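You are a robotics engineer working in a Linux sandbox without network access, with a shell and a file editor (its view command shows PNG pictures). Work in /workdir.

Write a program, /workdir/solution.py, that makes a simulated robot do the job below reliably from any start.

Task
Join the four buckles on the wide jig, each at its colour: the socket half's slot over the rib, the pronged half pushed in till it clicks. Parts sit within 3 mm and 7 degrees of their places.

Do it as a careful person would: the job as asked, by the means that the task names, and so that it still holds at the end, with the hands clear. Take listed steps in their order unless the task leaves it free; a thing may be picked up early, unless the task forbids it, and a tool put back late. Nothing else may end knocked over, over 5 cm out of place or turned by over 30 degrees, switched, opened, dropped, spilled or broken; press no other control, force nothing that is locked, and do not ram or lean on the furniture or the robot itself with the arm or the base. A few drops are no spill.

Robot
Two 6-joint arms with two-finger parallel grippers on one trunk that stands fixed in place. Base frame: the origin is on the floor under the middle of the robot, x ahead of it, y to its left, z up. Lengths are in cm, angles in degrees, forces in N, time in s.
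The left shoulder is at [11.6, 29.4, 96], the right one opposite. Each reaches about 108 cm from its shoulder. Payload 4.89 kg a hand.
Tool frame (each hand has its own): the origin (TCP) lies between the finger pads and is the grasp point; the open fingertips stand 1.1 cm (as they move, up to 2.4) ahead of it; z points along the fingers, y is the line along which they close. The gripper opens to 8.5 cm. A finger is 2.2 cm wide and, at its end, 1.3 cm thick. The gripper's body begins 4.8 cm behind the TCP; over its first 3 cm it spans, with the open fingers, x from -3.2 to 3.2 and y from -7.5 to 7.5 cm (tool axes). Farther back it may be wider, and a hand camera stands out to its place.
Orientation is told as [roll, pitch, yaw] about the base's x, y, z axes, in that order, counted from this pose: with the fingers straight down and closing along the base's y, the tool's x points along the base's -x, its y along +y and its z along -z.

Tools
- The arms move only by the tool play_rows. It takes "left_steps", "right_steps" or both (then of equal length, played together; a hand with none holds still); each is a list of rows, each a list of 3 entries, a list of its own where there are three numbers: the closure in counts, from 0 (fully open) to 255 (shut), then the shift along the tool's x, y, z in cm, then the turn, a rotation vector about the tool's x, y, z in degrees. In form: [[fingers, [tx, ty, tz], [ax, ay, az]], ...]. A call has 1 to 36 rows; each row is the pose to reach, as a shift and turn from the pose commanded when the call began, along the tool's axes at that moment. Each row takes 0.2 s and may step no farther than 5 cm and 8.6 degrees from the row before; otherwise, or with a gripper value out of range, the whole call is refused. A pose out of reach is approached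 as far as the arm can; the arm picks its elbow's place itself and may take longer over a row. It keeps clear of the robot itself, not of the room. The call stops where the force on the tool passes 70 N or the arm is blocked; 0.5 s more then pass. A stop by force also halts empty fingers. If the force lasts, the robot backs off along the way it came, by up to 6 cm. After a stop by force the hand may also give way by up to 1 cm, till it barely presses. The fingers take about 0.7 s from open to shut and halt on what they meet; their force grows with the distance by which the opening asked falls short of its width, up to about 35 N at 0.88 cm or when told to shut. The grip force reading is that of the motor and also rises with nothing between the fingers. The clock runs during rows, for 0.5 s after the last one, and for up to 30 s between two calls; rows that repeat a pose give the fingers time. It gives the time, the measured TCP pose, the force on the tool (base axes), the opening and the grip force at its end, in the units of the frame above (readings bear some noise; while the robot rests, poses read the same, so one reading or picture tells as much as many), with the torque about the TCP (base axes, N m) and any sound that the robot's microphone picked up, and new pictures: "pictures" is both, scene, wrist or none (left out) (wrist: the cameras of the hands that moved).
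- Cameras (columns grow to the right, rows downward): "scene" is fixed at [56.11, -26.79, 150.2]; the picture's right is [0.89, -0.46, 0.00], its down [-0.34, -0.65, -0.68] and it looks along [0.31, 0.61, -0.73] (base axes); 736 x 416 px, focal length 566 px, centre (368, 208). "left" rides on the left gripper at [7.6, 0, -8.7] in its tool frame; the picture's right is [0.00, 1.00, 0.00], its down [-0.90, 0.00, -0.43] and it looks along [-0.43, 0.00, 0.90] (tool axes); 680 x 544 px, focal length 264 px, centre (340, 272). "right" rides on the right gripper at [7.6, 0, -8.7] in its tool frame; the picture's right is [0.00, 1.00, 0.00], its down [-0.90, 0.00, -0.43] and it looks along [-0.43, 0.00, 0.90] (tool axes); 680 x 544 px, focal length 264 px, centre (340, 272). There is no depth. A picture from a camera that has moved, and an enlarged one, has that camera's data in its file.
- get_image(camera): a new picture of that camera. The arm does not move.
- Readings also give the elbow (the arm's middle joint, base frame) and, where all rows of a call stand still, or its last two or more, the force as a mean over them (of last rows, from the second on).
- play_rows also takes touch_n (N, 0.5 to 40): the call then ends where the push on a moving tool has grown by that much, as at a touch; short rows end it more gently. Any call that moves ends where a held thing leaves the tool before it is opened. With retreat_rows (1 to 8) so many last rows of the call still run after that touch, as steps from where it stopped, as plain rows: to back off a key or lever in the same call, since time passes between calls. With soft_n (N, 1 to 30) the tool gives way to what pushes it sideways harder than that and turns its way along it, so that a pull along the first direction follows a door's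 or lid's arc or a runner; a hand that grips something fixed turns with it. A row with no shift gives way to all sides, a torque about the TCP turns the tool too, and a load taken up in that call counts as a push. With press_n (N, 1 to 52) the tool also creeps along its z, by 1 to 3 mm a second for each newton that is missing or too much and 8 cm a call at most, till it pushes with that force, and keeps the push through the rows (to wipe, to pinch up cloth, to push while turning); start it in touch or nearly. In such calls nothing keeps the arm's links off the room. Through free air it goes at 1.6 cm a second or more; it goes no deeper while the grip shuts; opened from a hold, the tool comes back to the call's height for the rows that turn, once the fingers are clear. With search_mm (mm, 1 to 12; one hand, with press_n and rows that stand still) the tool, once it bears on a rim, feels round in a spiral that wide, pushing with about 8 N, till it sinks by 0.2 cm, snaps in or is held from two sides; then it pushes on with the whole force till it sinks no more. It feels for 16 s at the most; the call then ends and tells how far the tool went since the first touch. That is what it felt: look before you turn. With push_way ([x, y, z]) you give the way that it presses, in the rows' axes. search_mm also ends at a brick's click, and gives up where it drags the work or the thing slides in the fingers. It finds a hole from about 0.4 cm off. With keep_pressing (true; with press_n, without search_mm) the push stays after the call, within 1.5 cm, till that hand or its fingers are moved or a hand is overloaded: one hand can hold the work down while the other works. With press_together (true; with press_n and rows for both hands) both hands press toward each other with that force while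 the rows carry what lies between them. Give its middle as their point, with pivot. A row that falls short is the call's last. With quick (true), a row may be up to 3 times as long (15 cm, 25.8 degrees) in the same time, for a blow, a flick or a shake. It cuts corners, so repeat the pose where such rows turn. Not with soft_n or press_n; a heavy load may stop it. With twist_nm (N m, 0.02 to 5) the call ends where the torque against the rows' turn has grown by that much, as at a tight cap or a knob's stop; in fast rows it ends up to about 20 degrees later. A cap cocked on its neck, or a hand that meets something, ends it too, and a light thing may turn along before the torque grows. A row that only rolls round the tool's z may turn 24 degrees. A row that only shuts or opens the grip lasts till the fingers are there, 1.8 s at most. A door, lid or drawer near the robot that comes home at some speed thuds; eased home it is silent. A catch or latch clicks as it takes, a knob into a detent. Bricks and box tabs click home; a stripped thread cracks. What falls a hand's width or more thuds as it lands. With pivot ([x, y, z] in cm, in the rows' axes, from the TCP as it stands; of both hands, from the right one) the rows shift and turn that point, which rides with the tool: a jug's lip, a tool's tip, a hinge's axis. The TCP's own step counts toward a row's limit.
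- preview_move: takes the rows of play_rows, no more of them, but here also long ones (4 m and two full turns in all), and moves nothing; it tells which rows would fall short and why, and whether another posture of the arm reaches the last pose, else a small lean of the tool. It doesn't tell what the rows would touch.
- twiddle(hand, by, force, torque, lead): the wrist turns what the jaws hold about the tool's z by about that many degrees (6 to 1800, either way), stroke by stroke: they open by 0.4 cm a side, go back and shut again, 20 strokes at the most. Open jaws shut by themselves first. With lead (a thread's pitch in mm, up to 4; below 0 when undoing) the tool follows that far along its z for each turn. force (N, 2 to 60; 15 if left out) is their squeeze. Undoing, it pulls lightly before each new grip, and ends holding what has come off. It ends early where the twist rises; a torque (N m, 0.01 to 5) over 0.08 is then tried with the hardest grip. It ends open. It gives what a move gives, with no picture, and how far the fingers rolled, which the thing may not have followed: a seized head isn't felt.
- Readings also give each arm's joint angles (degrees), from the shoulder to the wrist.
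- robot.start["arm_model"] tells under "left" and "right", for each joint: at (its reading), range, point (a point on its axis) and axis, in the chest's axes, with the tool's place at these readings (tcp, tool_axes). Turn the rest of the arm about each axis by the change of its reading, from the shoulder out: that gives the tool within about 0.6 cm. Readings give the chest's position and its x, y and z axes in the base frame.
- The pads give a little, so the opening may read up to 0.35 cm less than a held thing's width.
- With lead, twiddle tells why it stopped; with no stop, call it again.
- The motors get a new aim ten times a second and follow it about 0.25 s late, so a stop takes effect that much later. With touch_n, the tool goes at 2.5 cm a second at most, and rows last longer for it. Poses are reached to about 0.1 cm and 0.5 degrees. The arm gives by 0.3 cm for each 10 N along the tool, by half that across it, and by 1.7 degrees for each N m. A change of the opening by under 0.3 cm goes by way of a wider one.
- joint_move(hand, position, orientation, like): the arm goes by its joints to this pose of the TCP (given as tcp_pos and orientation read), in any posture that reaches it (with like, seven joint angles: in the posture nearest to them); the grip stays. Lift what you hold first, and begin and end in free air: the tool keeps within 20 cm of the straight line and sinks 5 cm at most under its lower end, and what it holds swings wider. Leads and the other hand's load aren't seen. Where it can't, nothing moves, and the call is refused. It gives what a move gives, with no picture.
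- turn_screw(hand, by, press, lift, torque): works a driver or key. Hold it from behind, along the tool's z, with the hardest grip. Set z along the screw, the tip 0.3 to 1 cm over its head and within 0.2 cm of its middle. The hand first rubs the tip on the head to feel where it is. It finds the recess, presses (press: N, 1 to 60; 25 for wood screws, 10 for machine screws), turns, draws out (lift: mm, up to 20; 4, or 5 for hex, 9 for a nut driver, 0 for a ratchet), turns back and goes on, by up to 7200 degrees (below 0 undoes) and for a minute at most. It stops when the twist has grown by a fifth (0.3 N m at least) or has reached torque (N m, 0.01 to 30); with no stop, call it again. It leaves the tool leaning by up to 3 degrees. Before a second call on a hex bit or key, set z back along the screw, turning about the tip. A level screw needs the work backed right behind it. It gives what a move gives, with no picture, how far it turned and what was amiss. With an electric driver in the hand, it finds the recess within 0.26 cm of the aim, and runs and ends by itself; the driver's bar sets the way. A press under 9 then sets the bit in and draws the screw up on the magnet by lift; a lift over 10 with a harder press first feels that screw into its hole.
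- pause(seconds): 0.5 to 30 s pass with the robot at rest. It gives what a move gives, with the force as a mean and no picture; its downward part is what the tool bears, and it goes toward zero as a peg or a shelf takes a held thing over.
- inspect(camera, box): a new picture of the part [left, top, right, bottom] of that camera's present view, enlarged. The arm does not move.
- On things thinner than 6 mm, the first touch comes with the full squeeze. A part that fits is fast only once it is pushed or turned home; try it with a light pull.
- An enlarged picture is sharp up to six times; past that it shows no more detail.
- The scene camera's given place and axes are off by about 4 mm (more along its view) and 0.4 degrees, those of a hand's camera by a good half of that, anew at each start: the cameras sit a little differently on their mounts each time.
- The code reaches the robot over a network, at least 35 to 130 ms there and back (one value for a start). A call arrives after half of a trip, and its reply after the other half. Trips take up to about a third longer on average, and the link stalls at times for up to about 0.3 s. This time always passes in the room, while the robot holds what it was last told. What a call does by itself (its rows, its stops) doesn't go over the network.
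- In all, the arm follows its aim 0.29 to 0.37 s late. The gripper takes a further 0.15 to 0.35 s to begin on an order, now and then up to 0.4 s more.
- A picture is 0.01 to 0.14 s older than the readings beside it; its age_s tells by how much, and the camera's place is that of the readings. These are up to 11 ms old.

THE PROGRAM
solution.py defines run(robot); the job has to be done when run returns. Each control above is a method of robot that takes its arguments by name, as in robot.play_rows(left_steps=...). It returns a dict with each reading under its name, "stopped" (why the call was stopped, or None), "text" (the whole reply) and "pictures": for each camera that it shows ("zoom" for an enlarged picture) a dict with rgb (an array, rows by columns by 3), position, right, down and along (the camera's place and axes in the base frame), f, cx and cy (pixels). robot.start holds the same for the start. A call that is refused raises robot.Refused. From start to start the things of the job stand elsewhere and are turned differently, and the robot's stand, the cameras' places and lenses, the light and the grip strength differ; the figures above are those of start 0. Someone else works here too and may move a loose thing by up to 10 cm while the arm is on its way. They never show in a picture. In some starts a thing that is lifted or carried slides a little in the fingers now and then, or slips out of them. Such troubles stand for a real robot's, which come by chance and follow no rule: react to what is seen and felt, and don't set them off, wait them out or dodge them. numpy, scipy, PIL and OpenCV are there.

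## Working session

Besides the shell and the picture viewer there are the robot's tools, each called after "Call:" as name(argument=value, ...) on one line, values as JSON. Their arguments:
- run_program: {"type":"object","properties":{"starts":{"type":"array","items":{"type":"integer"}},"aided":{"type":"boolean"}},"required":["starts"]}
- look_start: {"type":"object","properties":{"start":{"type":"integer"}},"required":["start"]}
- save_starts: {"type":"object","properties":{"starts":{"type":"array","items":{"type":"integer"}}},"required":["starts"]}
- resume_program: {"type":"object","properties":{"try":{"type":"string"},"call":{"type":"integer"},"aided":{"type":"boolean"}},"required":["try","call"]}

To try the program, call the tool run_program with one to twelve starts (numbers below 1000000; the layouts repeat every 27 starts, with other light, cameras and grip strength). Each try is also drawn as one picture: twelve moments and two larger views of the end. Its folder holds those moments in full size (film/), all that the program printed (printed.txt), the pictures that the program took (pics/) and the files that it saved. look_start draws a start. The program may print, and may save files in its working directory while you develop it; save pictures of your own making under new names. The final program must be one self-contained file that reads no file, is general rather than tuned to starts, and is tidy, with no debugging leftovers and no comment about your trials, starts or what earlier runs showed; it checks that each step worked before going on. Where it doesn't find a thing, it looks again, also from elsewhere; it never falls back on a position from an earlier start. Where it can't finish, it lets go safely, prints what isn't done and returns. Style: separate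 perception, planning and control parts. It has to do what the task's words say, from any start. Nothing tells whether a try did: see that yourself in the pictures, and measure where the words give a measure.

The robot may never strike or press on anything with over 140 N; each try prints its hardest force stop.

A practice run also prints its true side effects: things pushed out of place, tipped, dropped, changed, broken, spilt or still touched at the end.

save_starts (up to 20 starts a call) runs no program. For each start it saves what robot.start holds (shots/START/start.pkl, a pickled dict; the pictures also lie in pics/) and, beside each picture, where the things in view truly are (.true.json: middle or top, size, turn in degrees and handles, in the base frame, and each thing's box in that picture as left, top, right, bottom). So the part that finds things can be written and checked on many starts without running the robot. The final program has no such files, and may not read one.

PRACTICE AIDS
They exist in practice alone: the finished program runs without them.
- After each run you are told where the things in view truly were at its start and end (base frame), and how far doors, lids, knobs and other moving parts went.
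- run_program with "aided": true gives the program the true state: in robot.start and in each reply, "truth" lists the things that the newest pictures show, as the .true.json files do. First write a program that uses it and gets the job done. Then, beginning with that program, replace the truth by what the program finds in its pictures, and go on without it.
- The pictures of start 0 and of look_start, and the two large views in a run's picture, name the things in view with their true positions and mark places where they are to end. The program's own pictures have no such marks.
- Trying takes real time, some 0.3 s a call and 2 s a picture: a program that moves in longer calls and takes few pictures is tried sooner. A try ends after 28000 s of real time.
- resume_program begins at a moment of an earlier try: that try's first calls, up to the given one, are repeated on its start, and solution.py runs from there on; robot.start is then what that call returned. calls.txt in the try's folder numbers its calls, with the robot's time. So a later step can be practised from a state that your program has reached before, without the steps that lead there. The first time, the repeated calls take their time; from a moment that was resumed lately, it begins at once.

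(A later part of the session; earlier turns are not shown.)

```bash
cd /workdir && cat src/d_control.py
```

```text
# ======================================================================================
# Control
# ======================================================================================

ROWS_PER_CALL = 20
SQUEEZE = 1.2
ATTEMPTS = 8
ROUNDS = 3
OVERVIEWS = (((-18, 0, 0), 38, [(0, 4), (0, 12), (20, 12)]),
             ((-15, 0, 0), 34, [(-60, 0), (-40, 0), (-25, 10)]),
             ((-15, 0, 0), 34, [(60, 0), (40, 0), (25, 10)]))
CALIBRATION_VIEWS = (((-3, 0, 1), 22, [(0, 5), (0, 15)]),
                     ((-4, -7, 1), 19, [(-80, 0), (-60, 0), (-60, 10), (-45, 10)]),
                     ((-4, 7, 1), 19, [(80, 0), (60, 0), (60, 10), (45, 10)]),
                     ((-3, 0, 1), 22, [(180, -30), (150, -30), (130, -25), (-150, -30)]))
JIG_VIEW = ((-3, 0, 1), 22, [(0, 0), (0, 10), (0, 20)])
CLOSE_TURNS = [(facing, tilt) for tilt in (0, 15, -25, 30) for facing in (0, 45, -45, 90, -90, 135)]


class Trouble(Exception):
    """A step did not go as planned."""


class Arm:
    """One arm, with its gripper and its camera."""

    def __init__(self, robot, hand):
        self.robot, self.hand = robot, hand
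        self.read(robot.start)
        self.asked = self.opening
        self.mount = np.eye(4)
        self.first_view = View(robot.start["pictures"][hand], self.pose, self.opening)
        self.camera = inverse(self.pose) @ self.first_view.given

    def read(self, reply):
        self.pose = (shift(*reply[f"{self.hand}_tcp_pos"])
                     @ turn(*reply[f"{self.hand}_orientation"]) @ FINGERS_DOWN)
        self.opening = reply[f"{self.hand}_opening"]
        self.force = np.array(reply[f"{self.hand}_ft_force"])
        self.stopped = reply.get("stopped")
        self.heard = str(reply.get("heard", ""))

    def play(self, poses, **options):
        """Pass through these poses; tells whether nothing stopped the arm."""
        counts = int(np.interp(self.asked, [0, 2.5, 4.55, 6.53, 8.52], [255, 180, 120, 60, 0]))
        for first in range(0, len(poses), ROWS_PER_CALL):
            rows = [[counts, place(inverse(self.pose), pose[:3, 3]).tolist(),
                     rotation_between(self.pose, pose).tolist()]
                    for pose in poses[first:first + ROWS_PER_CALL]]
            try:
                self.read(self.robot.play_rows(**{f"{self.hand}_steps": rows}, pictures="none", **options))
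            except self.robot.Refused as refusal:
                raise Trouble(f"a move was refused: {refusal}") from refusal
            if self.stopped:
                return False
        return True

    def move(self, goal, step=4.0, **options):
        return self.play([*glide(self.hand, self.pose, goal, step), goal], **options)

    def settle(self, goal):
        """Make up for what the joints fall short of a pose."""
        for _ in range(4):
            distance, angle = gap_between(self.pose, goal)
            if (distance < 0.06 and angle < 0.5) or not self.move(goal, 1.0):
                return

    def set_opening(self, opening):
        self.asked = opening
        self.play([self.pose] * 3)

    def look(self, points=None):
        """A picture; if points are given, enlarged as far as they stay in it."""
        if points is None:
            picture = self.robot.get_image(camera=self.hand)["pictures"][self.hand]
        else:
            pixels, size = self.first_view.project(points, self.pose @ self.camera), self.first_view.size
            reach = size / 2 * np.clip((np.ptp(pixels, axis=0) / size).max(), 1 / 6, 1)
            middle = np.clip((pixels.min(axis=0) + pixels.max(axis=0)) / 2, reach, size - reach)
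            box = np.hstack([middle - reach, middle + reach]).round().astype(int).tolist()
            picture = self.robot.inspect(camera=self.hand, box=box)["pictures"]["zoom"]
        return View(picture, self.pose, self.opening, self.mount)


def search_jig(robot, arms):
    """Rough pose of the jig: from the first pictures, else with the arms out of the way."""
    def views():
        yield View(robot.start["pictures"]["scene"])
        yield from (arm.first_view for arm in arms)
        for arm in arms:
            arm.move(drawn_in(arm.hand, arm.pose))
        yield View(robot.get_image(camera="scene")["pictures"]["scene"])
        for facing, arm in product((0, -40, 40), arms):
            arm.move(shift(*arm.pose[:3, 3]) @ tool_turn(facing, 35))
            yield arm.look()

    for view in views():
        jig = spot_jig(view)
        if jig is not None:
            return jig
    raise Trouble("the jig is not in sight")


class Job:
    """Joins the buckles with the arm that stands nearer to the jig."""

    def __init__(self, robot):
        self.robot = robot
        self.halves = [Half(colour, kind) for kind in ("socket", "pronged") for colour in LANE]
        self.sockets = {half.colour: half for half in self.halves if half.kind == "socket"}
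        self.arm = self.space = self.planner = self.jig = self.palette = None
        self.held = None

    # ---- getting about ---------------------------------------------------------------

    def height(self, pose):
        return pose[2, 3] - self.jig[2, 3]

    def travel(self, goal, step=4.0):
        way = self.space.route(self.arm.pose, goal)
        if way is None:
            raise Trouble("there is no free way for the arm")
        for waypoint in way:
            if not self.arm.move(waypoint, step):
                raise Trouble(f"the arm was stopped: {self.arm.stopped}")

    def rise(self):
        """Lift the fingers clear of everything on the table."""
        tips = place(self.arm.pose, finger_points(FULLY_OPEN / 2, 0.0))
        missing = self.jig[2, 3] + PLATE_TOP + TRAVEL_HEIGHT - tips[:, 2].min()
        if missing > 0.8:
            self.arm.move(above(self.arm.pose, missing), 2.0)

    def visit(self, target, distance, turns):
        """Bring the camera to a viewpoint; tells whether the arm could take one."""
        pose = self.space.viewpoint(target, distance, turns)
        if pose is None or self.space.route(self.arm.pose, pose) is None:
            return False
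        self.arm.asked = FULLY_OPEN
        self.travel(pose)
        return True

    # ---- finding things --------------------------------------------------------------

    def prepare(self):
        arms = [Arm(self.robot, hand) for hand in ARM_SIDE]
        self.jig = search_jig(self.robot, arms)
        self.arm, idle = sorted(arms, key=lambda arm: np.linalg.norm(ARM_BASE[arm.hand] - self.jig[:3, 3]))
        idle.move(drawn_in(idle.hand, idle.pose))
        self.space = Workspace(self.arm.hand, self.jig)
        overview = self.overlook_jig()
        self.palette = learn_palette(overview, self.jig)
        self.space = Workspace(self.arm.hand, self.jig, map_table(overview, self.jig, self.palette))
        views = [overview] + [self.arm.look() for viewpoint in CALIBRATION_VIEWS if self.visit(*viewpoint)]
        fit, self.arm.mount = calibrate(views, self.jig)
        if fit.support < 0.7:
            raise Trouble("the jig does not look as it should")
        self.jig = self.space.jig = fit.pose
        self.planner = Planner(self.space, self.halves, [])

    def overlook_jig(self):
        for viewpoint in OVERVIEWS:
            if self.visit(*viewpoint):
                view = self.arm.look()
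                rough = spot_jig(view)
                fit = None if rough is None else fit_jig(view, rough)
                if fit is not None and fit.support > 0.5:
                    self.jig = fit.pose
                    return view
        raise Trouble("the jig cannot be made out from above")

    def locate(self, views, wanted, extent):
        locate(views, self.palette, wanted, self.halves, self.jig, self.space.table, extent)

    def survey(self):
        """Find all loose halves; for those not seen, look again from elsewhere."""
        extent = front, back, right, left = self.space.table.extent
        middle = (right + left) / 2
        wanted = [half for half in self.halves if not half.done]
        for viewpoint in OVERVIEWS:
            if wanted and self.visit(*viewpoint):
                views = [self.arm.look(place(self.jig, raised(rectangle(front, back, *side), 0)))
                         for side in ((right, middle + 5), (middle - 5, left))]
                self.locate(views, wanted, extent)
                wanted = [half for half in wanted if half.pose is None]

    def examine(self, half):
        """Look closely at a loose half; tells whether it lies where it was thought to."""
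        before = half.pose
        x, y, _ = place(inverse(self.jig) @ before, half.middle)
        self.locate([self.arm.look(half.corners(before, 2.0))], [half], widened((x, x, y, y), 2.5))
        if half.pose is None:
            raise Trouble("it is no longer where it was seen")
        distance, angle = gap_between(before, half.pose)
        return distance < 0.3 and angle < 4

    def home_of(self, half):
        if half.kind == "socket":
            return half.home(self.jig)
        return self.sockets[half.colour].pose @ shift(half.mouth)

    def check_fitted(self, half, view):
        """Note where a fitted half is seen, and whether that is its place."""
        fit = fit_in_lane(view, half, self.home_of(half))
        distance, angle = gap_between(fit.pose, self.home_of(half))
        half.pose = fit.pose
        half.done = fit.support * fit.seen > 0.55 and distance < 0.2 and angle < 5

    # ---- handling --------------------------------------------------------------------

    def approach(self, half, planning):
        """Bring the open hand over a half and return its plan; None if a close look gives none."""
        for _ in range(4):
            plan = planning(half)
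            if plan is not None:
                self.arm.asked = plan.grasp.width + APPROACH_PLAY
                self.travel(above(half.pose @ plan.grasp.tool, TRAVEL_HEIGHT))
            elif not self.visit(place(inverse(self.jig) @ half.pose, half.middle), 20, CLOSE_TURNS):
                return None
            if self.examine(half):
                return plan
        raise Trouble("it does not lie still")

    def pick(self, half, grasp):
        tool = half.pose @ grasp.tool
        try:
            if not all(self.arm.move(waypoint, 0.5, touch_n=3) for waypoint in (above(tool, 1.5), tool)):
                raise Trouble("the fingers met something on their way down")
            self.grip(half, grasp)
        except Trouble:
            self.planner.misses.append((half.pose, grasp.contact))
            raise

    def grip(self, half, grasp):
        tool = half.pose @ grasp.tool
        self.arm.settle(tool)
        self.arm.set_opening(grasp.width - SQUEEZE)
        x, _, z = place(inverse(tool), self.arm.pose[:3, 3])
        self.held = shift(-x, 0, -z) @ inverse(grasp.tool)
        self.check_grip(grasp)

    def gripping(self, grasp):
        return -0.45 < self.arm.opening - grasp.width < 0.25

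    def check_grip(self, grasp):
        if not self.gripping(grasp):
            self.held = None
            raise Trouble("it is not between the fingers")

    def holding_at(self, pose):
        """The tool pose that puts the held half at this pose."""
        return pose @ inverse(self.held)

    def held_pose(self):
        return self.arm.pose @ self.held

    def carry(self, grasp, goals):
        lifted = above(self.arm.pose, max(1.0, CARRY_HEIGHT - self.height(self.held_pose())))
        self.arm.move(lifted, 1.5)
        self.check_grip(grasp)
        for goal in goals:
            self.travel(self.holding_at(above(goal, CARRY_HEIGHT - self.height(goal))), 3.0)
            self.check_grip(grasp)

    def measure_hold(self, half, grasp):
        """See how the half sits in the fingers now."""
        self.check_grip(grasp)
        fit = fit_held(self.arm.look(half.corners(self.held_pose(), 1.0)), half, self.held_pose())
        if fit.support > 0.55:
            self.held = inverse(self.arm.pose) @ fit.pose

    def lower(self, goal, touch):
        """Lower the held half till it bears on something; returns its height over the goal."""
        self.arm.move(self.holding_at(above(goal, -0.45)), 0.1, touch_n=touch)
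        return self.held_pose()[2, 3] - goal[2, 3]

    def release(self, grasp):
        self.arm.set_opening(grasp.width + RELEASE_PLAY)
        self.held = None
        self.rise()

    def lay_down(self, half, grasp, goal):
        self.carry(grasp, [goal])
        self.measure_hold(half, grasp)
        self.arm.settle(self.holding_at(above(goal, 0.8)))
        self.lower(goal, 3)
        half.pose = goal
        self.release(grasp)

    def seat(self, half, grasp):
        """Set a socket half's slot over its rib."""
        home = self.home_of(half)
        self.carry(grasp, [home @ shift(-6.5), home])
        for nudge in ((0, 0), (0, 0), (0.1, 0.1), (-0.1, -0.1), (0.1, -0.1), (-0.1, 0.1)):
            self.measure_hold(half, grasp)
            goal = home @ shift(*nudge)
            self.arm.settle(self.holding_at(above(goal, RIB_TOP - PLATE_TOP + 0.3)))
            if self.lower(goal, 12) < 0.4:
                return
            self.carry(grasp, [home])
        self.lay_down(half, grasp, home @ shift(-5))
        raise Trouble("its slot does not go over the rib")

    def push_home(self, half, grasp):
        """Slide a pronged half along the plate into its socket till it clicks."""
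        home = self.home_of(half)
        start = home @ entry(half)
        self.carry(grasp, [start])
        self.measure_hold(half, grasp)
        self.arm.settle(self.holding_at(above(start, 0.6)))
        level = self.lower(start, 3)
        for lift in (0, 0, 0.1):
            if self.slide_in(grasp, above(home, level + lift)):
                return
            self.arm.move(self.holding_at(above(start, level)), 0.3, touch_n=15)
            self.grip_afresh(half, grasp)
            level = 0.0
            self.arm.settle(self.holding_at(start))
        raise Trouble("it does not click in")

    def slide_in(self, grasp, home):
        """Push on till the catch is heard, or till something bars the way."""
        if not (self.gripping(grasp) and self.arm.move(self.holding_at(home @ shift(-0.6)), 0.2, touch_n=8)):
            return False
        for depth in np.arange(0.15, 0.8, 0.15):
            free = self.arm.move(self.holding_at(home @ shift(depth)), 0.1, touch_n=14)
            if "snap" in self.arm.heard:
                return True
            if not (free and self.gripping(grasp)) or np.linalg.norm(self.arm.force) > 16:
                break
        return False

    def grip_afresh(self, half, grasp):
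        """Let a pronged half come to lie flat in its lane, and take it again where it is seen."""
        self.arm.set_opening(grasp.width + RELEASE_PLAY)
        self.held = None
        home = self.home_of(half)
        lane = np.vstack([half.corners(pose, 1.0) for pose in (home, home @ entry(half))])
        fit = fit_in_lane(self.arm.look(lane), half, home)
        if fit.support * fit.seen < 0.6:
            raise Trouble("it is no longer in its lane")
        half.pose = fit.pose
        self.arm.move(half.pose @ grasp.tool, 0.3, touch_n=5)
        self.grip(half, grasp)
        self.measure_hold(half, grasp)

    def take(self, half, plan):
        """Pick a half up and put it where its plan says."""
        self.pick(half, plan.grasp)
        half.placed = False
        if not plan.final:
            self.lay_down(half, plan.grasp, plan.goal)
            return
        (self.seat if half.kind == "socket" else self.push_home)(half, plan.grasp)
        half.placed = True
        self.release(plan.grasp)
        self.check_fitted(half, self.arm.look(half.corners(self.home_of(half), 1.5)))
        if not half.done:
            raise Trouble("it is not seen in its place")

    def clear_way(self, half):
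        """Lay aside the loose half that keeps this one from being taken home."""
        hindrance = self.planner.hindrance(half)
        plan = None if hindrance is None else self.approach(hindrance, self.planner.detour)
        if plan is None:
            raise Trouble("there is no way to grasp it")
        self.take(hindrance, plan)

    def advance(self, half):
        """Take a half home, or to a better spot, or make room for it."""
        plan = self.approach(half, self.planner.plan)
        if plan is None:
            self.clear_way(half)
        else:
            self.take(half, plan)

    def let_go(self):
        """Set down whatever is held where the hand is, and lift the hand clear."""
        if self.held is not None and self.arm.opening > self.arm.asked + SQUEEZE / 2:
            self.arm.move(above(self.arm.pose, -self.height(self.held_pose())), 0.2, touch_n=3)
        self.held = None
        self.arm.set_opening(min(FULLY_OPEN, self.arm.opening + RELEASE_PLAY))
        self.rise()

    # ---- the whole job ---------------------------------------------------------------

    def is_due(self, half):
        """Whether a half is loose and in sight, and its socket, if it needs one, is seated."""
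        ready = half.kind == "socket" or self.sockets[half.colour].done
        return ready and not half.done and half.pose is not None

    def fit(self, half):
        for _ in range(ATTEMPTS):
            if not self.is_due(half):
                return
            try:
                self.advance(half)
            except Trouble as trouble:
                print(f"{half.name}: {trouble}")
                self.let_go()
                self.inspect_buckles()
                self.survey()

    def inspect_buckles(self):
        """Look whether all that has been fitted is still in its place."""
        seated = [socket for socket in self.sockets.values() if socket.placed]
        if seated and self.visit(*JIG_VIEW):
            for socket in seated:
                pair = [half for half in self.halves if half.colour == socket.colour and half.placed]
                view = self.arm.look(np.vstack([half.corners(half.home(self.jig), 1.0) for half in pair]))
                for half in pair:
                    self.check_fitted(half, view)

    def work(self):
        self.prepare()
        for _ in range(ROUNDS):
            self.survey()
            for half in self.halves:
                self.fit(half)
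            self.inspect_buckles()
            if all(half.done for half in self.halves):
                return


def run(robot):
    job = Job(robot)
    try:
        job.work()
    except (Trouble, robot.Refused) as trouble:
        print(f"Stopping: {trouble}")
        if job.arm is not None:
            job.let_go()
    missing = [half.name for half in job.halves if not half.done]
    print("Not fitted: " + ", ".join(missing) if missing else "All four buckles are joined.")
```

```bash
cd /workdir && cat dev/debug.py && echo ------- && cat dev/inject.py && echo ------- && cat dev/t16.py && echo ------ && cat dev/t17.py && cat dev/lv.py; ls runs | tail -30; ls shots | wc -l
```

```text
# ---- development logging (not part of the final program) ----
import pickle as _pk, time as _tm, sys as _sys
_J=[None]; _N=[0]
import builtins as _bi
def _log(*a):
    with open('log.txt','a') as f: _bi.print(*a,file=f)
def _both(*a): _log(*a); _bi.print(*[str(x)[:110] for x in a])
def _r(a,n=2): return np.round(np.asarray(a,float),n).tolist()
def _p6(P): return f"{_r(P[:3,3])} {_r(Rotation.from_matrix(P[:3,:3]).as_euler('xyz',degrees=True),1)}"
def _jp(P): return None if P is None else _p6(inverse(_J[0].jig)@P)
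def _wrap(cls,name,after=None,before=None):
    f=getattr(cls,name)
    def g(self,*a,**k):
        b=before(self,*a,**k) if before else None
        r=f(self,*a,**k)
        if after: after(self,r,b,*a,**k)
        return r
    setattr(cls,name,g)
_wrap(Job,'__init__',lambda s,r,b,*a: _J.__setitem__(0,s))
def _read(s,r,b,reply):
    s.time=reply['time']
    if s.stopped or s.heard: _log(f"     t={s.time} stop={'TOUCH' if 'as much as was asked' in str(s.stopped) else s.stopped} heard={s.heard} F={_r(s.force,1)}")
_wrap(Arm,'read',_read)
def _look(s,v,b,*a):
    _N[0]+=1; j=_J[0]
    d=dict(v.__dict__); d['image']=v.image.astype(np.uint8); d.pop('clear')
    _pk.dump(dict(view=d,jig=j.jig,palette=None if j.palette is None else tuple(j.palette),mount=s.mount,held=j.held,who=_sys._getframe(2).f_code.co_name,
        halves=[(h.colour,h.kind,h.pose,h.done) for h in j.halves]),open(f'v{_N[0]:03d}.pkl','wb'))
_wrap(Arm,'look',_look)
_wrap(Job,'prepare',lambda s,r,b: _log('JIG',_p6(s.jig),'mount',_p6(s.arm.mount),'table',_r(s.space.table.extent),s.palette,'views',_N[0]))
_wrap(Job,'survey',lambda s,r,b: [_log('  survey',h.name,_jp(h.pose)) for h in s.halves if not h.done])
def _desc(g):
    f=yaw_of(g.tool@FINGERS_DOWN); t=np.degrees(np.arcsin((turn(yaw=-f)@g.tool)[0,2]))
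    return f"{f:.0f}/{t:.0f}/c{g.cost:.1f}"
_wrap(Job,'approach',lambda s,p,b,h,pl: _log(f't={s.arm.time} ==',h.name,p and _desc(p.grasp),p and ('final' if p.final else _jp(p.goal))))
_wrap(Job,'examine',lambda s,r,b,h: _log(f'   examine v{_N[0]}',h.name,_jp(h.pose),'moved',_p6(inverse(b)@h.pose)),lambda s,h:h.pose)
_wrap(Job,'pick',lambda s,r,b,h,g: _log('   picked op',s.arm.opening,'off',_r((s.held@g.tool)[:3,3])))
_wrap(Job,'lower',lambda s,r,b,goal,t: _log(f'   lower {r:.2f} from',b,'to',_p6(inverse(goal)@s.held_pose()),'F',_r(s.arm.force@s.jig[:3,:3],1)),lambda s,goal,t:_p6(inverse(goal)@s.held_pose()))
_wrap(Job,'slide_in',lambda s,r,b,g,home: _log('   slide',r,_p6(inverse(home)@s.held_pose()),'F',_r(s.arm.force@s.jig[:3,:3],1)))
_wrap(Job,'check_fitted',lambda s,r,b,h,v: _log(f'   check v{_N[0]}',h.name,h.done,_p6(inverse(s.home_of(h))@h.pose),'sup',_r(_F[0].support),_r(_F[0].seen)))
_F=[None]
def _fw(name,after):
    f=globals()[name]
    def g(*a,**k):
        r=f(*a,**k); after(r,*a); return r
    globals()[name]=g
_fw('fit_in_lane',lambda r,*a:_F.__setitem__(0,r))
_fw('fit_held',lambda r,v,h,e: _log(f'   held v{_N[0]}',_p6(inverse(e)@r.pose),'sup',_r(r.support),_r(r.seen)))
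_fw('calibrate',lambda r,*a: _log('calib',_r(r[0].support),_r(r[0].seen),len(a[0])))
_M=[]
_fw('fit_level',lambda r,m,j: _M.append((m.half.name,'L',round(m.score,2),round(float(r.support*r.seen),2))))
_fw('fit_leaning',lambda r,m,j: _M.append((m.half.name,'T',round(m.score,2),round(float(r.support*r.seen),2))))
def _loc(r,views,pal,wanted,*a):
    for h in wanted:
        m=sorted([x[1:] for x in _M if x[0]==h.name],key=lambda x:-x[1]-x[2])
        if not m or sum(m[0][1:])<1.6 or m[0][0]=='T': _log(f'      sight v{_N[0]}',h.name,m[:4])
    _M.clear()
_fw('locate',_loc)
print=_both
_run=run
def run(robot):
    t=_tm.time(); c=_tm.process_time(); _run(robot); _log('real',round(_tm.time()-t),'cpu',round(_tm.process_time()-c),'robot',_J[0].arm.time,'pictures',_N[0])
-------


# ---- development fault injection (not part of the final program) ----
_RNG=[None]; _DROPS=[0]; _BLIND=[0]
_travel=Job.travel
def _t(self,goal,step=4.0):
    rng=_RNG[0]
    if self.held is not None and _DROPS[0]<5 and rng.random()<0.4:
        way=self.space.route(self.arm.pose,goal)
        if way and len(way)==1:
            _DROPS[0]+=1
            P=glide(self.arm.hand,self.arm.pose,goal,0.5); k=min(len(P)-1,int(rng.uniform(0.1,1.15)*len(P)))
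            self.arm.move(P[k],step); _log('INJECT drop at',_jp(self.held_pose()))
            a=self.arm.asked; self.arm.set_opening(self.arm.opening+0.6); self.arm.set_opening(a)
            return
    _travel(self,goal,step)
Job.travel=_t
_slide=Job.slide_in; _SL=[0]
def _s(self,grasp,home):
    rng=_RNG[0]
    if _SL[0]<1 and rng.random()<0.25:
        _SL[0]+=1
        self.arm.move(self.holding_at(home@shift(-rng.uniform(0.5,2))),0.2,touch_n=8)
        if rng.random()<0.6:
            _log('INJECT left inserted'); self.arm.set_opening(grasp.width+0.6)
        else: _log('INJECT aborted push')
        return False
    return _slide(self,grasp,home)
Job.slide_in=_s
_spot=spot_jig
def spot_jig(view):
    if _BLIND[0]>0:
        _BLIND[0]-=1; _log('INJECT blind; really',_spot(view) is not None); return None
    r=_spot(view); _log('spot',r is not None); return r
_run2=run
def run(robot):
    _RNG[0]=np.random.default_rng(int(robot.start['pictures']['scene']['rgb'].astype(np.int64).sum()))
    _BLIND[0]=int(_RNG[0].choice([0,1,3,4,4,5]))
    _run2(robot)
-------
import os
os.environ['OMP_NUM_THREADS']='1'; os.environ['OPENBLAS_NUM_THREADS']='1'
from lv import *
import sol,inspect
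from multiprocessing import Pool
L=pickle.load(open('layouts.pkl','rb'))
src=inspect.getsource(sol.spot_jig).replace("return poses[scores.argmax()] if scores.max() > 0.22 else None","return poses[scores.argmax()],scores.max(),marks[scores.argmax()],share('neutral', PLATE_POINTS)[scores.argmax()],share('table', AROUND_PLATE)[scores.argmax()]")
exec(src)
class R: pass
def one(name,v,jig):
    r=spot_jig(v)
    if r is None: return None
    d,a=gap_between(r[0],jig)
    return (name,d<4 and a<6,round(d,1),round(a,1),*np.round(r[1:],2))
def job(s):
    r=R(); r.start=pickle.load(open(f'../shots/{s}/start.pkl','rb')); jig=L[s%27]['jig']
    return [one(f'{s} scene',View(r.start['pictures']['scene']),jig)]+[one(f'{s} {h}',Arm(r,h).first_view,jig) for h in('left','right')]
if __name__=='__main__':
    S=sorted(int(x) for x in os.listdir('../shots'))
    O=Pool(2).map(job,S)
    for run in sorted(glob.glob('/workdir/runs/014_*')):
        for n in range(1,5):
            if os.path.exists(f'{run}/v{n:03d}.pkl'):
                d=load(run,n)
                if d['who'] in('views','overlook_jig'): O.append([one(run[-2:]+d['who'][:4]+str(n),d['v'],L[int(run[-2:])%27]['jig'])])
    A=[x for o in O for x in o if x]
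    for kind in('scene','left','right','view','over'):
        T=[x for x in A if kind in x[0] and x[1]]; F=[x for x in A if kind in x[0] and not x[1]]
        print(kind,'true',len(T),'low',[x[0:1]+tuple(map(float,x[2:])) for x in sorted(T,key=lambda x:x[4])[:5]])
        print('     false',len(F),'high',[x[0:1]+tuple(map(float,x[2:])) for x in sorted(F,key=lambda x:-x[4])[:4]])
        if T: print('     err',np.max([x[2:4] for x in T],0))
------
import os
os.environ['OMP_NUM_THREADS']='1'; os.environ['OPENBLAS_NUM_THREADS']='1'
from lv import *
import sol,inspect
from multiprocessing import Pool
L=pickle.load(open('layouts.pkl','rb'))
src=inspect.getsource(sol.spot_jig).replace("return poses[scores.argmax()] if scores.max() > 0.22 else None","return poses[scores.argmax()],scores.max(),marks[scores.argmax()],share('neutral', PLATE_POINTS)[scores.argmax()],share('table', AROUND_PLATE)[scores.argmax()]")
exec(src)
class R: pass
def one(name,v,jig):
    r=spot_jig(v)
    if r is None: return None
    if r[1]<0.12: return None
    f=fit_jig(v,r[0]); d,a=gap_between(f.pose,jig)
    return (name,d<4 and a<6,round(d,1),round(a,1),round(float(f.support*f.seen),2),round(float(f.seen),2),round(float(r[1]),2))
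def job(s):
    r=R(); r.start=pickle.load(open(f'../shots/{s}/start.pkl','rb')); jig=L[s%27]['jig']
    return [one(f'{s} scene',View(r.start['pictures']['scene']),jig)]+[one(f'{s} {h}',Arm(r,h).first_view,jig) for h in('left','right')]
if __name__=='__main__':
    S=sorted(int(x) for x in os.listdir('../shots'))
    O=Pool(2).map(job,S)
    for run in sorted(glob.glob('/workdir/runs/014_*')):
        for n in range(1,5):
            if os.path.exists(f'{run}/v{n:03d}.pkl'):
                d=load(run,n)
                if d['who'] in('views','overlook_jig'): O.append([one(run[-2:]+d['who'][:4]+str(n),d['v'],L[int(run[-2:])%27]['jig'])])
    A=[x for o in O for x in o if x]
    for kind in('scene','left','right','view','over'):
        T=[x for x in A if kind in x[0] and x[1]]; F=[x for x in A if kind in x[0] and not x[1]]
        print(kind,'true',len(T),'low',[x[0:1]+tuple(map(float,x[2:])) for x in sorted(T,key=lambda x:x[4])[:9]])
        print('     false',len(F),'high',[x[0:1]+tuple(map(float,x[2:])) for x in sorted(F,key=lambda x:-x[4])[:4]])
        if T: print('     err',np.max([x[2:4] for x in T],0))
import pickle,glob
from sol import *
def load(run,n):
    run=glob.glob(f'/workdir/runs/{run:03d}_*')[0] if isinstance(run,int) else run
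    d=pickle.load(open(f'{run}/v{n:03d}.pkl','rb'))
    v=View.__new__(View); v.__dict__.update(d['view']); v.image=v.image.astype(np.float32); v.remount(d['mount'])
    d['v']=v
    if d['palette'] is not None: d['palette']=Palette(*d['palette'])
    H={}
    for c,k,p,done in d['halves']:
        h=Half(c,k); h.pose=p; h.done=done; H[c,k]=h
    d['H']=H
    return d
def p6(P): return f"{np.round(P[:3,3],2)} {np.round(Rotation.from_matrix(P[:3,:3]).as_euler('xyz',degrees=True),1)}"
def draw(v,items=(),gain=1.0,scale=1):
    im=(255*np.clip(v.image*gain/255,0,1)**0.7)[...,::-1].astype(np.uint8).copy()
    im=cv2.resize(im,None,fx=scale,fy=scale,interpolation=cv2.INTER_CUBIC)
    for edges,pose,col in items:
        for p in v.project(place(pose,edges.points)):
            cv2.circle(im,tuple((((p+.5)*scale-.5)*16).round().astype(int).tolist()),16,col,-1,cv2.LINE_AA,4)
    return im
011_start25
011_start3
011_start4
011_start6
011_start7
012_start3
013_start12
013_start16
013_start17
013_start18
013_start22
013_start23
013_start24
013_start26
013_start35
013_start4
013_start41
013_start5
014_start27
014_start28
014_start29
014_start30
014_start31
014_start32
014_start33
014_start34
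014_start36
014_start37
014_start38
014_start40
67
```

```bash
cd /workdir && grep -n -B6 -A22 "INJECT left inserted\|INJECT aborted" runs/014_start31/log.txt | cut -c1-200 | head -80; grep -l "INJECT left\|INJECT aborted" runs/014_*/log.txt; grep -h "pop" runs/01[0-4]_*/log.txt | head
```

```text
122-   examine v54 blue pronged half [-27.86, -18.97, 0.0] [0.0, 0.0, -32.0] moved [-0.03, 0.04, 0.0] [0.0, 0.0, 0.1]
123-t=424.6 == blue pronged half 180/-20/c0.0 final
124-   picked op 3.93 off [-0.01, -0.0, 0.04]
125-   held v55 [0.02, 0.01, -0.01] [0.1, 0.8, -0.2] sup 0.99 0.88
126-     t=441.9 stop=TOUCH heard= F=[-0.3, -0.3, 0.9]
127-   lower 0.01 from [0.05, -0.04, 0.52] [0.3, -0.2, 0.2] to [0.03, -0.03, 0.01] [0.2, -0.2, 0.3] F [-0.0, -0.4, 0.9]
128:INJECT aborted push
129-   held v57 [-0.05, 0.07, -0.13] [-0.0, 1.7, 0.2] sup 0.99 0.88
130-     t=461.0 stop=TOUCH heard= F=[1.2, -0.5, 0.3]
131-   slide False [-2.75, -0.03, -0.0] [-0.2, 0.2, 0.2] F [1.2, 0.5, 0.3]
132-   held v59 [-0.06, 0.02, -0.12] [-0.1, 1.4, -0.0] sup 0.99 0.88
133-     t=473.5 stop=TOUCH heard= F=[-0.6, 0.2, 0.2]
134-   slide False [-2.78, 0.04, -0.06] [-0.2, 0.2, -0.0] F [-0.6, -0.3, 0.2]
135-   held v61 [-0.03, -0.0, -0.07] [-0.1, 1.6, -0.3] sup 0.99 0.88
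136-blue pronged half: it does not click in
137-     t=489.8 stop=TOUCH heard= F=[-0.3, 0.2, 1.4]
138-   check v62 red socket half True [0.06, 0.08, 0.0] [0.0, 0.0, -0.1] sup 0.86 1.0
139-   check v62 red pronged half True [-0.02, 0.0, 0.0] [0.0, 0.0, 0.1] sup 1.0 1.0
140-   check v63 blue socket half True [-0.04, -0.05, 0.0] [0.0, 0.0, 0.0] sup 0.98 1.0
141-   check v64 black socket half True [-0.03, -0.03, 0.0] [0.0, 0.0, -0.3] sup 0.98 1.0
142-   check v65 orange socket half True [0.05, -0.03, 0.0] [0.0, 0.0, -0.0] sup 0.99 1.0
143-  survey blue pronged half [-6.95, 3.98, 1.0] [0.0, 0.0, -0.4]
144-  survey black pronged half [-19.24, 24.69, 0.0] [0.0, 0.0, -30.1]
145-  survey orange pronged half [-26.76, -6.09, 0.0] [0.0, 0.0, 20.8]
146-   examine v68 blue pronged half [-6.97, 3.99, 1.0] [0.0, 0.0, -0.5] moved [-0.01, 0.02, 0.0] [0.0, 0.0, -0.0]
147-t=513.3 == blue pronged half 180/-20/c0.0 final
148-   picked op 3.93 off [-0.01, -0.0, 0.01]
149-   held v69 [-0.01, 0.03, -0.05] [0.1, 0.2, 0.2] sup 0.99 0.88
150-     t=528.6 stop=TOUCH heard= F=[0.3, 0.3, 0.1]
runs/014_start28/log.txt
runs/014_start29/log.txt
runs/014_start30/log.txt
runs/014_start31/log.txt
runs/014_start32/log.txt
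runs/014_start34/log.txt
runs/014_start37/log.txt
runs/014_start38/log.txt
runs/014_start40/log.txt
```

```bash
cd /workdir && grep -n -B14 -A6 "lie still" runs/014_start28/log.txt | cut -c1-200 | head -60; grep -h "slide False" runs/0{09,10,11,13}_*/log.txt runs/0{09,10,11,13}_*/printed.txt 2>/dev/null | head
```

```text
85-   check v40 red socket half True [-0.02, -0.04, 0.0] [0.0, 0.0, -0.3] sup 1.0 1.0
86-   check v41 blue socket half True [0.03, 0.04, 0.0] [0.0, 0.0, 0.3] sup 0.98 1.0
87-   check v42 black socket half True [0.07, -0.05, 0.0] [0.0, 0.0, 0.0] sup 0.98 1.0
88-   check v43 orange socket half True [0.06, -0.06, 0.0] [0.0, 0.0, -0.1] sup 1.0 1.0
89-  survey red pronged half [-12.99, 8.21, 0.0] [0.0, 0.0, -0.4]
90-  survey blue pronged half [-28.34, -17.77, 0.0] [0.0, 0.0, -34.4]
91-  survey black pronged half [-26.84, 20.17, 0.0] [0.0, 0.0, -19.9]
92-  survey orange pronged half [-30.69, -7.33, 0.0] [0.0, 0.0, 0.3]
93-      sight v46 red pronged half [('T', 0.87, 0.98), ('L', 0.87, 0.76), ('T', 0.46, 0.55), ('L', 0.46, 0.5)]
94-   examine v46 red pronged half [-12.92, 8.04, 0.5] [0.1, -9.9, -2.7] moved [0.08, -0.17, 0.5] [0.1, -9.9, -2.3]
95-   examine v47 red pronged half [-13.09, 8.03, 0.0] [0.0, 0.0, -2.8] moved [-0.26, -0.02, -0.46] [-0.1, 9.9, -0.2]
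96-      sight v48 red pronged half [('T', 0.87, 0.97), ('L', 0.87, 0.74), ('T', 0.48, 0.55), ('L', 0.48, 0.48)]
97-   examine v48 red pronged half [-12.89, 8.04, 0.53] [-0.0, -9.9, -2.7] moved [0.2, 0.02, 0.53] [-0.0, -9.9, 0.1]
98-   examine v49 red pronged half [-13.09, 8.04, 0.0] [0.0, 0.0, -2.7] moved [-0.29, -0.01, -0.49] [-0.0, 9.9, -0.0]
99:red pronged half: it does not lie still
100-   check v50 red socket half True [-0.02, -0.03, 0.0] [0.0, 0.0, -0.2] sup 1.0 1.0
101-   check v51 blue socket half True [0.02, 0.04, 0.0] [0.0, 0.0, 0.3] sup 0.98 1.0
102-   check v52 black socket half True [0.06, -0.04, 0.0] [0.0, 0.0, 0.1] sup 0.98 1.0
103-   check v53 orange socket half True [0.06, -0.06, 0.0] [0.0, 0.0, -0.1] sup 1.0 1.0
104-      sight v55 red pronged half [('T', 0.91, 0.93), ('L', 0.91, 0.77)]
105-  survey red pronged half [-12.91, 8.09, 0.59] [1.1, -11.3, -2.9]
106-  survey blue pronged half [-28.34, -17.75, 0.0] [0.0, 0.0, -34.5]
107-  survey black pronged half [-26.83, 20.2, 0.0] [0.0, 0.0, -19.8]
108-  survey orange pronged half [-30.69, -7.31, 0.0] [0.0, 0.0, 0.2]
109-   examine v56 red pronged half [-13.08, 8.04, 0.0] [0.0, 0.0, -2.7] moved [-0.29, -0.07, -0.54] [-1.1, 11.3, -0.0]
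110-      sight v57 red pronged half [('T', 0.87, 0.98), ('L', 0.87, 0.74), ('T', 0.48, 0.52), ('L', 0.48, 0.46)]
111-   examine v57 red pronged half [-12.88, 8.04, 0.52] [0.1, -9.9, -2.7] moved [0.21, 0.02, 0.52] [0.1, -9.9, 0.0]
112-   examine v58 red pronged half [-13.11, 8.06, 0.0] [0.0, 0.0, -2.8] moved [-0.32, 0.01, -0.47] [-0.1, 9.9, -0.1]
113-      sight v59 red pronged half [('T', 0.85, 0.97), ('L', 0.85, 0.71), ('T', 0.48, 0.57), ('L', 0.48, 0.49)]
114-   examine v59 red pronged half [-12.88, 8.04, 0.54] [0.1, -10.0, -2.7] moved [0.23, -0.01, 0.54] [0.1, -10.0, 0.1]
115:red pronged half: it does not lie still
116-   check v60 red socket half True [-0.02, -0.04, 0.0] [0.0, 0.0, -0.2] sup 1.0 1.0
117-   check v61 blue socket half True [0.02, 0.04, 0.0] [0.0, 0.0, 0.3] sup 0.98 1.0
118-   check v62 black socket half True [0.07, -0.03, 0.0] [0.0, 0.0, 0.0] sup 0.99 1.0
119-   check v63 orange socket half True [0.06, -0.04, 0.0] [0.0, 0.0, -0.1] sup 1.0 1.0
120-      sight v65 red pronged half [('T', 0.9, 0.92), ('L', 0.9, 0.75)]
121-  survey red pronged half [-12.93, 8.08, 0.58] [1.0, -11.1, -2.9]
122-  survey blue pronged half [-28.33, -17.76, 0.0] [0.0, 0.0, -34.5]
123-  survey black pronged half [-26.84, 20.17, 0.0] [0.0, 0.0, -19.8]
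124-  survey orange pronged half [-30.67, -7.32, 0.0] [0.0, 0.0, 0.3]
125-   examine v66 red pronged half [-13.09, 8.06, 0.0] [0.0, 0.0, -2.7] moved [-0.27, -0.04, -0.54] [-1.0, 11.1, -0.0]
126-      sight v67 red pronged half [('T', 0.87, 0.96), ('L', 0.87, 0.72), ('T', 0.47, 0.48), ('L', 0.47, 0.46)]
127-   examine v67 red pronged half [-12.88, 8.05, 0.52] [0.1, -10.2, -2.7] moved [0.21, 0.0, 0.52] [0.1, -10.2, -0.0]
128-   examine v68 red pronged half [-13.1, 8.05, 0.0] [0.0, 0.0, -2.7] moved [-0.3, -0.01, -0.47] [-0.0, 10.2, 0.0]
129-      sight v69 red pronged half [('T', 0.87, 0.97), ('L', 0.87, 0.7), ('T', 0.47, 0.51), ('L', 0.47, 0.46)]
130-   examine v69 red pronged half [-12.92, 8.05, 0.51] [-0.0, -10.0, -2.7] moved [0.18, 0.0, 0.51] [-0.0, -10.0, -0.0]
131:red pronged half: it does not lie still
132-   check v70 red socket half True [-0.01, -0.03, 0.0] [0.0, 0.0, -0.2] sup 1.0 1.0
133-   check v71 blue socket half True [0.03, 0.04, 0.0] [0.0, 0.0, 0.3] sup 0.98 1.0
134-   check v72 black socket half True [0.07, -0.05, 0.0] [0.0, 0.0, 0.0] sup 0.98 1.0
135-   check v73 orange socket half True [0.06, -0.05, 0.0] [0.0, 0.0, -0.1] sup 1.0 1.0
136-  survey red pronged half [-12.98, 8.22, 0.0] [0.0, 0.0, -0.3]
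137-  survey blue pronged half [-28.31, -17.76, 0.0] [0.0, 0.0, -34.5]
138-  survey black pronged half [-26.83, 20.18, 0.0] [0.0, 0.0, -19.8]
139-  survey orange pronged half [-30.66, -7.33, 0.0] [0.0, 0.0, 0.4]
140-      sight v76 red pronged half [('T', 0.87, 0.97), ('L', 0.87, 0.75), ('T', 0.46, 0.56), ('L', 0.46, 0.5)]
141-   examine v76 red pronged half [-12.9, 8.05, 0.49] [-0.1, -9.9, -2.6] moved [0.08, -0.17, 0.49] [-0.1, -9.9, -2.4]
142-   examine v77 red pronged half [-13.12, 8.08, 0.0] [0.0, 0.0, -2.7] moved [-0.3, 0.02, -0.44] [0.1, 9.9, -0.0]
143-      sight v78 red pronged half [('T', 0.85, 0.97), ('L', 0.85, 0.76), ('T', 0.46, 0.58), ('L', 0.46, 0.55)]
144-   examine v78 red pronged half [-12.88, 8.05, 0.5] [0.2, -9.9, -2.7] moved [0.24, -0.02, 0.5] [0.2, -9.9, -0.1]
   slide False [-2.83, 0.03, -0.0] [-0.0, 0.1, 0.0] F [-1.8, 0.7, -0.1]
   slide False [-3.26, 0.07, 0.0] [0.3, 0.2, -0.0] F [-0.8, 0.9, -1.1]
   slide False [-3.29, -0.03, -0.07] [-0.0, 0.1, -0.1] F [-1.2, 0.8, 0.5]
   slide False [-3.29, 0.02, 0.0] [0.2, 0.0, -0.0] F [-3.3, 0.6, 0.0]
   slide False [-3.24, 0.03, -0.14] [-0.0, -0.0, 0.1] F [-1.1, -0.4, 0.2]
   slide False [-3.32, 0.0, 0.0] [-0.3, 0.2, -0.1] F [-2.1, 1.1, 0.7]
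   slide False [-3.3, -0.02, -0.08] [-0.3, 0.1, -0.0] F [-1.4, 0.4, -0.7]
   slide False [-3.29, 0.0, 0.0] [-0.0, 0.4, -0.1] F [-2.5, 0.1, 0.5]
   slide False [-3.28, 0.05, -0.16] [0.1, 0.2, -0.1] F [-1.6, 0.4, 0.1]
   slide False [-3.29, 0.02, -0.03] [0.1, 0.3, 0.1] F [-1.1, 0.1, 0.4]
```

```bash
cd /workdir && grep -c "slide False" runs/0{09,10,11,13}_*/log.txt runs/0{09,10,11,13}_*/printed.txt 2>/dev/null | grep -v ":0"; for f in $(grep -l "slide False" runs/0{09,10,11,13}_*/log.txt runs/0{09,10,11,13}_*/printed.txt 2>/dev/null); do echo == $f; grep -n -B8 -A3 "slide False" $f | cut -c1-210 | head -70; done
```

```text
runs/013_start5/log.txt:1
runs/009_start14/printed.txt:16
runs/011_start3/printed.txt:1
== runs/013_start5/log.txt
56-   check v27 red pronged half True [-0.05, -0.03, 0.0] [0.0, 0.0, -0.5] sup 1.0 1.0
57-   examine v28 blue pronged half [-24.62, -20.9, 0.0] [0.0, 0.0, 8.2] moved [-0.03, 0.01, 0.0] [0.0, 0.0, 0.1]
58-t=230.8 == blue pronged half 180/-20/c0.0 final
59-   picked op 3.88 off [-0.0, -0.0, -0.04]
60-   held v29 [-0.18, -0.08, -0.33] [0.1, 7.3, -0.1] sup 0.99 0.87
61-     t=251.4 stop=TOUCH heard= F=[-0.8, 0.8, 0.5]
62-   lower -0.01 from [0.06, -0.02, 0.59] [-0.1, -0.0, -0.0] to [-0.03, 0.1, -0.01] [-0.0, -0.0, 0.0] F [-1.1, 0.0, 0.5]
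63-     t=253.0 stop=TOUCH heard= F=[-0.8, 1.8, -0.1]
64:   slide False [-2.83, 0.03, -0.0] [-0.0, 0.1, 0.0] F [-1.8, 0.7, -0.1]
65-   held v31 [-0.01, -0.06, -0.08] [-0.1, 0.9, -0.1] sup 0.99 0.88
66-     t=271.5 stop=None heard=snap F=[-3.4, 2.1, 0.7]
67-   slide True [0.01, -0.0, -0.03] [0.2, 0.4, 0.3] F [-3.9, -0.9, 0.7]
== runs/009_start14/printed.txt
56-   slide True [0.05, 0.04, 0.01] [0.1, 0.3, 0.0] F [-9.9, -0.3, 2.3]
57-   check v25 blue pronged half True [0.04, 0.05, 0.0] [0.0, 0.0, -0.2] sup 1.0 1.0
58-   examine v26 black pronged half [-16.3, 21.44, 0.0] [0.0, 0.0, 14.2] moved [0.0, 0.02, 0.0] [0.0, 0.0, -0.2]
59-t=242.4 == black pronged half 180/-20/c0.0 final
60-   picked op 4.7 off [0.07, -0.0, -0.06]
61-   held v27 [-0.17, -0.07, -0.46] [2.0, 5.9, -0.7] sup 0.97 0.9
62-   lower -0.15 from [0.04, -0.04, 0.55] [-0.2, 0.1, -0.0] to [-0.05, 0.03, -0.15] [0.4, -0.1, 0.0] F [0.8, -0.1, 0.8]
63-     t=269.2 stop=stopped in row 5 (right hand): the force on the tool changed by as much as was asked; the commanded pose now lies on the row's line, as far along as the tool got heard= F=[0.1, 1.2, -1.1]
64:   slide False [-3.26, 0.07, 0.0] [0.3, 0.2, -0.0] F [-0.8, 0.9, -1.1]
65-   held v28 [-0.01, -0.02, 0.03] [-0.4, -0.3, 0.1] sup 0.97 0.89
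66-   lower -0.15 from [0.01, 0.03, 0.65] [-0.0, -0.0, 0.0] to [-0.02, -0.07, -0.15] [-0.0, -0.0, 0.0] F [-0.6, -1.0, 0.7]
67-     t=282.4 stop=stopped in row 5 (right hand): the force on the tool changed by as much as was asked; the commanded pose now lies on the row's line, as far along as the tool got heard= F=[-0.3, 1.4, 0.5]
68:   slide False [-3.29, -0.03, -0.07] [-0.0, 0.1, -0.1] F [-1.2, 0.8, 0.5]
69-   held v29 [-0.01, 0.01, -0.04] [0.7, -0.2, -0.1] sup 0.95 0.9
70-   lower -0.17 from [0.01, -0.05, 0.56] [-0.3, -0.0, -0.2] to [0.04, -0.01, -0.17] [0.2, -0.2, 0.2] F [0.4, -0.1, -0.4]
71-     t=295.2 stop=stopped in row 5 (right hand): the force on the tool changed by as much as was asked; the commanded pose now lies on the row's line, as far along as the tool got heard= F=[-1.9, 2.7, 0.0]
72:   slide False [-3.29, 0.02, 0.0] [0.2, 0.0, -0.0] F [-3.3, 0.6, 0.0]
73-   held v30 [-0.05, 0.01, -0.04] [0.2, 3.3, -0.0] sup 0.97 0.89
74-   lower -0.08 from [0.0, -0.02, 0.61] [-0.0, -0.1, 0.0] to [0.01, -0.0, -0.08] [-0.0, -0.1, 0.0] F [1.2, 0.2, 1.9]
75-     t=304.8 stop=stopped in row 5 (right hand): the force on the tool changed by as much as was asked; the commanded pose now lies on the row's line, as far along as the tool got heard= F=[-1.1, 0.5, 0.2]
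76:   slide False [-3.24, 0.03, -0.14] [-0.0, -0.0, 0.1] F [-1.1, -0.4, 0.2]
77-   held v31 [0.0, -0.01, -0.01] [-0.1, 0.2, 0.0] sup 0.97 0.89
78-   lower -0.10 from [-0.03, 0.03, 0.76] [0.1, -0.1, 0.2] to [0.08, -0.0, -0.1] [0.2, -0.1, -0.4] F [0.4, 0.1, 3.1]
79-black pronged half: it does not click in
--
84-      sight v34 black pronged half [1.57, 0.77]
85-   examine v34 black pronged half [-7.59, -3.19, 1.0] [0.0, 0.0, -0.3] moved [-0.05, 0.02, 0.0] [0.0, 0.0, -0.3]
86-t=343.0 == black pronged half 180/-20/c0.0 final
87-   picked op 4.65 off [-0.02, -0.0, -0.0]
88-   held v35 [-0.26, -0.09, -0.44] [1.4, 6.2, -0.5] sup 0.97 0.89
89-     t=363.1 stop=stopped in row 9 (right hand): the force on the tool changed by as much as was asked; the commanded pose now lies on the row's line, as far along as the tool got heard= F=[-0.2, 0.4, 0.6]
90-   lower -0.09 from [-0.01, -0.02, 0.58] [-0.3, -0.1, -0.0] to [0.02, -0.0, -0.09] [-0.2, -0.1, 0.0] F [-0.4, 0.1, 0.6]
91-     t=364.6 stop=stopped in row 4 (right hand): the force on the tool changed by as much as was asked; the commanded pose now lies on the row's line, as far along as the tool got heard= F=[-0.7, 2.2, 0.7]
92:   slide False [-3.32, 0.0, 0.0] [-0.3, 0.2, -0.1] F [-2.1, 1.1, 0.7]
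93-   held v36 [0.03, 0.01, -0.07] [-0.3, -0.1, 0.1] sup 0.97 0.89
94-   lower -0.18 from [-0.01, 0.01, 0.61] [-0.2, -0.2, 0.0] to [0.06, -0.07, -0.18] [-0.2, -0.2, 0.0] F [0.7, -0.6, 0.3]
95-     t=374.3 stop=stopped in row 5 (right hand): the force on the tool changed by as much as was asked; the commanded pose now lies on the row's line, as far along as the tool got heard= F=[-0.7, 1.3, -0.7]
96:   slide False [-3.3, -0.02, -0.08] [-0.3, 0.1, -0.0] F [-1.4, 0.4, -0.7]
97-   held v37 [0.01, -0.04, -0.01] [-0.0, -0.2, 0.0] sup 0.96 0.9
98-     t=383.6 stop=stopped in row 10 (right hand): the force on the tool changed by as much as was asked; the commanded pose now lies on the row's line, as far along as the tool got heard= F=[0.7, 0.6, 1.0]
99-   lower -0.23 from [0.05, 0.02, 0.62] [0.2, -0.2, -0.0] to [-0.1, -0.04, -0.23] [-0.0, 0.4, -0.0] F [0.1, 0.9, 1.0]
100-     t=385.1 stop=stopped in row 5 (right hand): the force on the tool changed by as much as was asked; the commanded pose now lies on the row's line, as far along as the tool got heard= F=[-1.7, 1.9, 0.5]
101:   slide False [-3.29, 0.0, 0.0] [-0.0, 0.4, -0.1] F [-2.5, 0.1, 0.5]
102-   held v38 [0.01, 0.0, 0.03] [-0.1, -0.2, 0.0] sup 0.95 0.9
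103-   lower -0.19 from [-0.04, -0.03, 0.59] [-0.1, 0.2, -0.1] to [-0.04, -0.03, -0.19] [-0.1, 0.2, -0.1] F [0.1, -0.1, 0.1]
104-     t=395.8 stop=stopped in row 5 (right hand): the force on the tool changed by as much as was asked; the commanded pose now lies on the row's line, as far along as the tool got heard= F=[-0.8, 1.4, 0.1]
105:   slide False [-3.28, 0.05, -0.16] [0.1, 0.2, -0.1] F [-1.6, 0.4, 0.1]
106-   held v39 [-0.0, 0.02, -0.01] [0.2, 0.0, -0.1] sup 0.97 0.89
107-   lower -0.19 from [-0.05, 0.02, 0.74] [-0.3, -0.1, -0.0] to [0.01, -0.03, -0.19] [0.4, 0.2, 0.0] F [-0.1, -0.4, 0.1]
108-black pronged half: it does not click in
--
112-  survey orange pronged half [-27.12, -3.98, 0.0] [0.0, 0.0, -6.6]
113-      sight v42 black pronged half [1.61, 0.79]
114-   examine v42 black pronged half [-7.62, -3.19, 1.0] [0.0, 0.0, 0.9] moved [0.04, 0.01, 0.0] [0.0, 0.0, -0.2]
115-t=431.1 == black pronged half 180/-20/c0.0 final
116-   picked op 4.68 off [0.09, -0.0, 0.02]
117-   held v43 [-0.2, -0.06, -0.47] [1.0, 6.1, -0.3] sup 0.97 0.89
118-   lower -0.16 from [0.04, 0.02, 0.69] [-0.0, 0.0, 0.1] to [0.02, -0.04, -0.16] [0.1, 0.0, 0.0] F [0.6, 0.3, 1.5]
119-     t=454.3 stop=stopped in row 5 (right hand): the force on the tool changed by as much as was asked; the commanded pose now lies on the row's line, as far along as the tool got heard= F=[-0.7, 0.8, 0.4]
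120:   slide False [-3.29, 0.02, -0.03] [0.1, 0.3, 0.1] F [-1.1, 0.1, 0.4]
121-   held v44 [0.01, -0.06, 0.0] [-0.7, -0.6, 0.2] sup 0.96 0.9
122-   lower -0.20 from [0.01, -0.02, 0.67] [-0.0, -0.4, -0.2] to [-0.02, -0.01, -0.2] [0.1, 0.1, -0.2] F [0.4, 0.0, -0.3]
123-     t=467.3 stop=stopped in row 5 (right hand): the force on the tool changed by as much as was asked; the commanded pose now lies on the row's line, as far along as the tool got heard= F=[-1.7, 1.0, 0.5]
124:   slide False [-3.28, -0.0, -0.09] [0.1, 0.3, 0.2] F [-1.9, -0.5, 0.5]
125-   held v45 [-0.02, 0.04, -0.0] [0.7, -0.0, -0.1] sup 0.97 0.9
126-   lower -0.12 from [-0.03, -0.01, 0.6] [0.2, 0.0, 0.0] to [-0.03, 0.01, -0.12] [-0.3, 0.2, 0.1] F [0.1, -0.7, -0.5]
127-     t=478.0 stop=stopped in row 5 (right hand): the force on the tool changed by as much as was asked; the commanded pose now lies on the row's line, as far along as the tool got heard= F=[-0.5, 1.3, 0.7]
128:   slide False [-3.29, 0.08, 0.02] [-0.3, 0.2, 0.0] F [-1.3, 0.6, 0.7]
129-   held v46 [-0.01, -0.03, -0.03] [-0.9, 0.1, 0.2] sup 0.96 0.9
130-   lower -0.13 from [0.02, -0.02, 0.58] [0.1, -0.2, 0.2] to [-0.02, 0.01, -0.13] [0.2, 0.3, -0.3] F [0.4, 0.5, 0.3]
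== runs/011_start3/printed.txt
85-   slide True [0.05, 0.01, -0.01] [-0.2, 0.1, -0.3] F [-6.6, -0.4, 3.0]
86-   check v35 blue pronged half True [0.05, 0.0, 0.0] [0.0, 0.0, -0.3] sup 1.0 1.0
87-   examine v36 black pronged half [-28.84, 13.66, 0.0] [0.0, 0.0, 10.4] moved [0.07, -0.01, 0.0] [0.0, 0.0, -0.1]
88-t=287.5 == black pronged half 0/25/c0.9 final
89-   picked op 4.67 off [-0.02, 0.0, 0.06]
90-   held v37 [-0.03, -0.04, -0.02] [0.0, -0.5, -0.1] sup 0.98 0.87
91-     t=302.9 stop=TOUCH heard= F=[-0.3, -0.3, 0.1]
92-   lower -0.03 from [0.01, 0.05, 0.6] [0.1, -0.1, 0.1] to [-0.09, 0.09, -0.03] [-0.3, 0.1, 0.1] F [-0.3, -0.3, 0.1]
93:   slide False [0.36, -0.01, -0.0] [0.0, 0.1, -0.2] F [-5.8, 1.1, 1.1]
94-   held v38 [-0.14, -0.01, -0.0] [-0.4, -0.1, 0.3] sup 0.99 0.87
95-     t=330.6 stop=None heard=snap F=[-4.0, 0.2, 0.9]
96-   slide True [0.15, 0.03, -0.01] [-0.1, 0.1, 0.1] F [-4.0, 0.2, 0.9]
```

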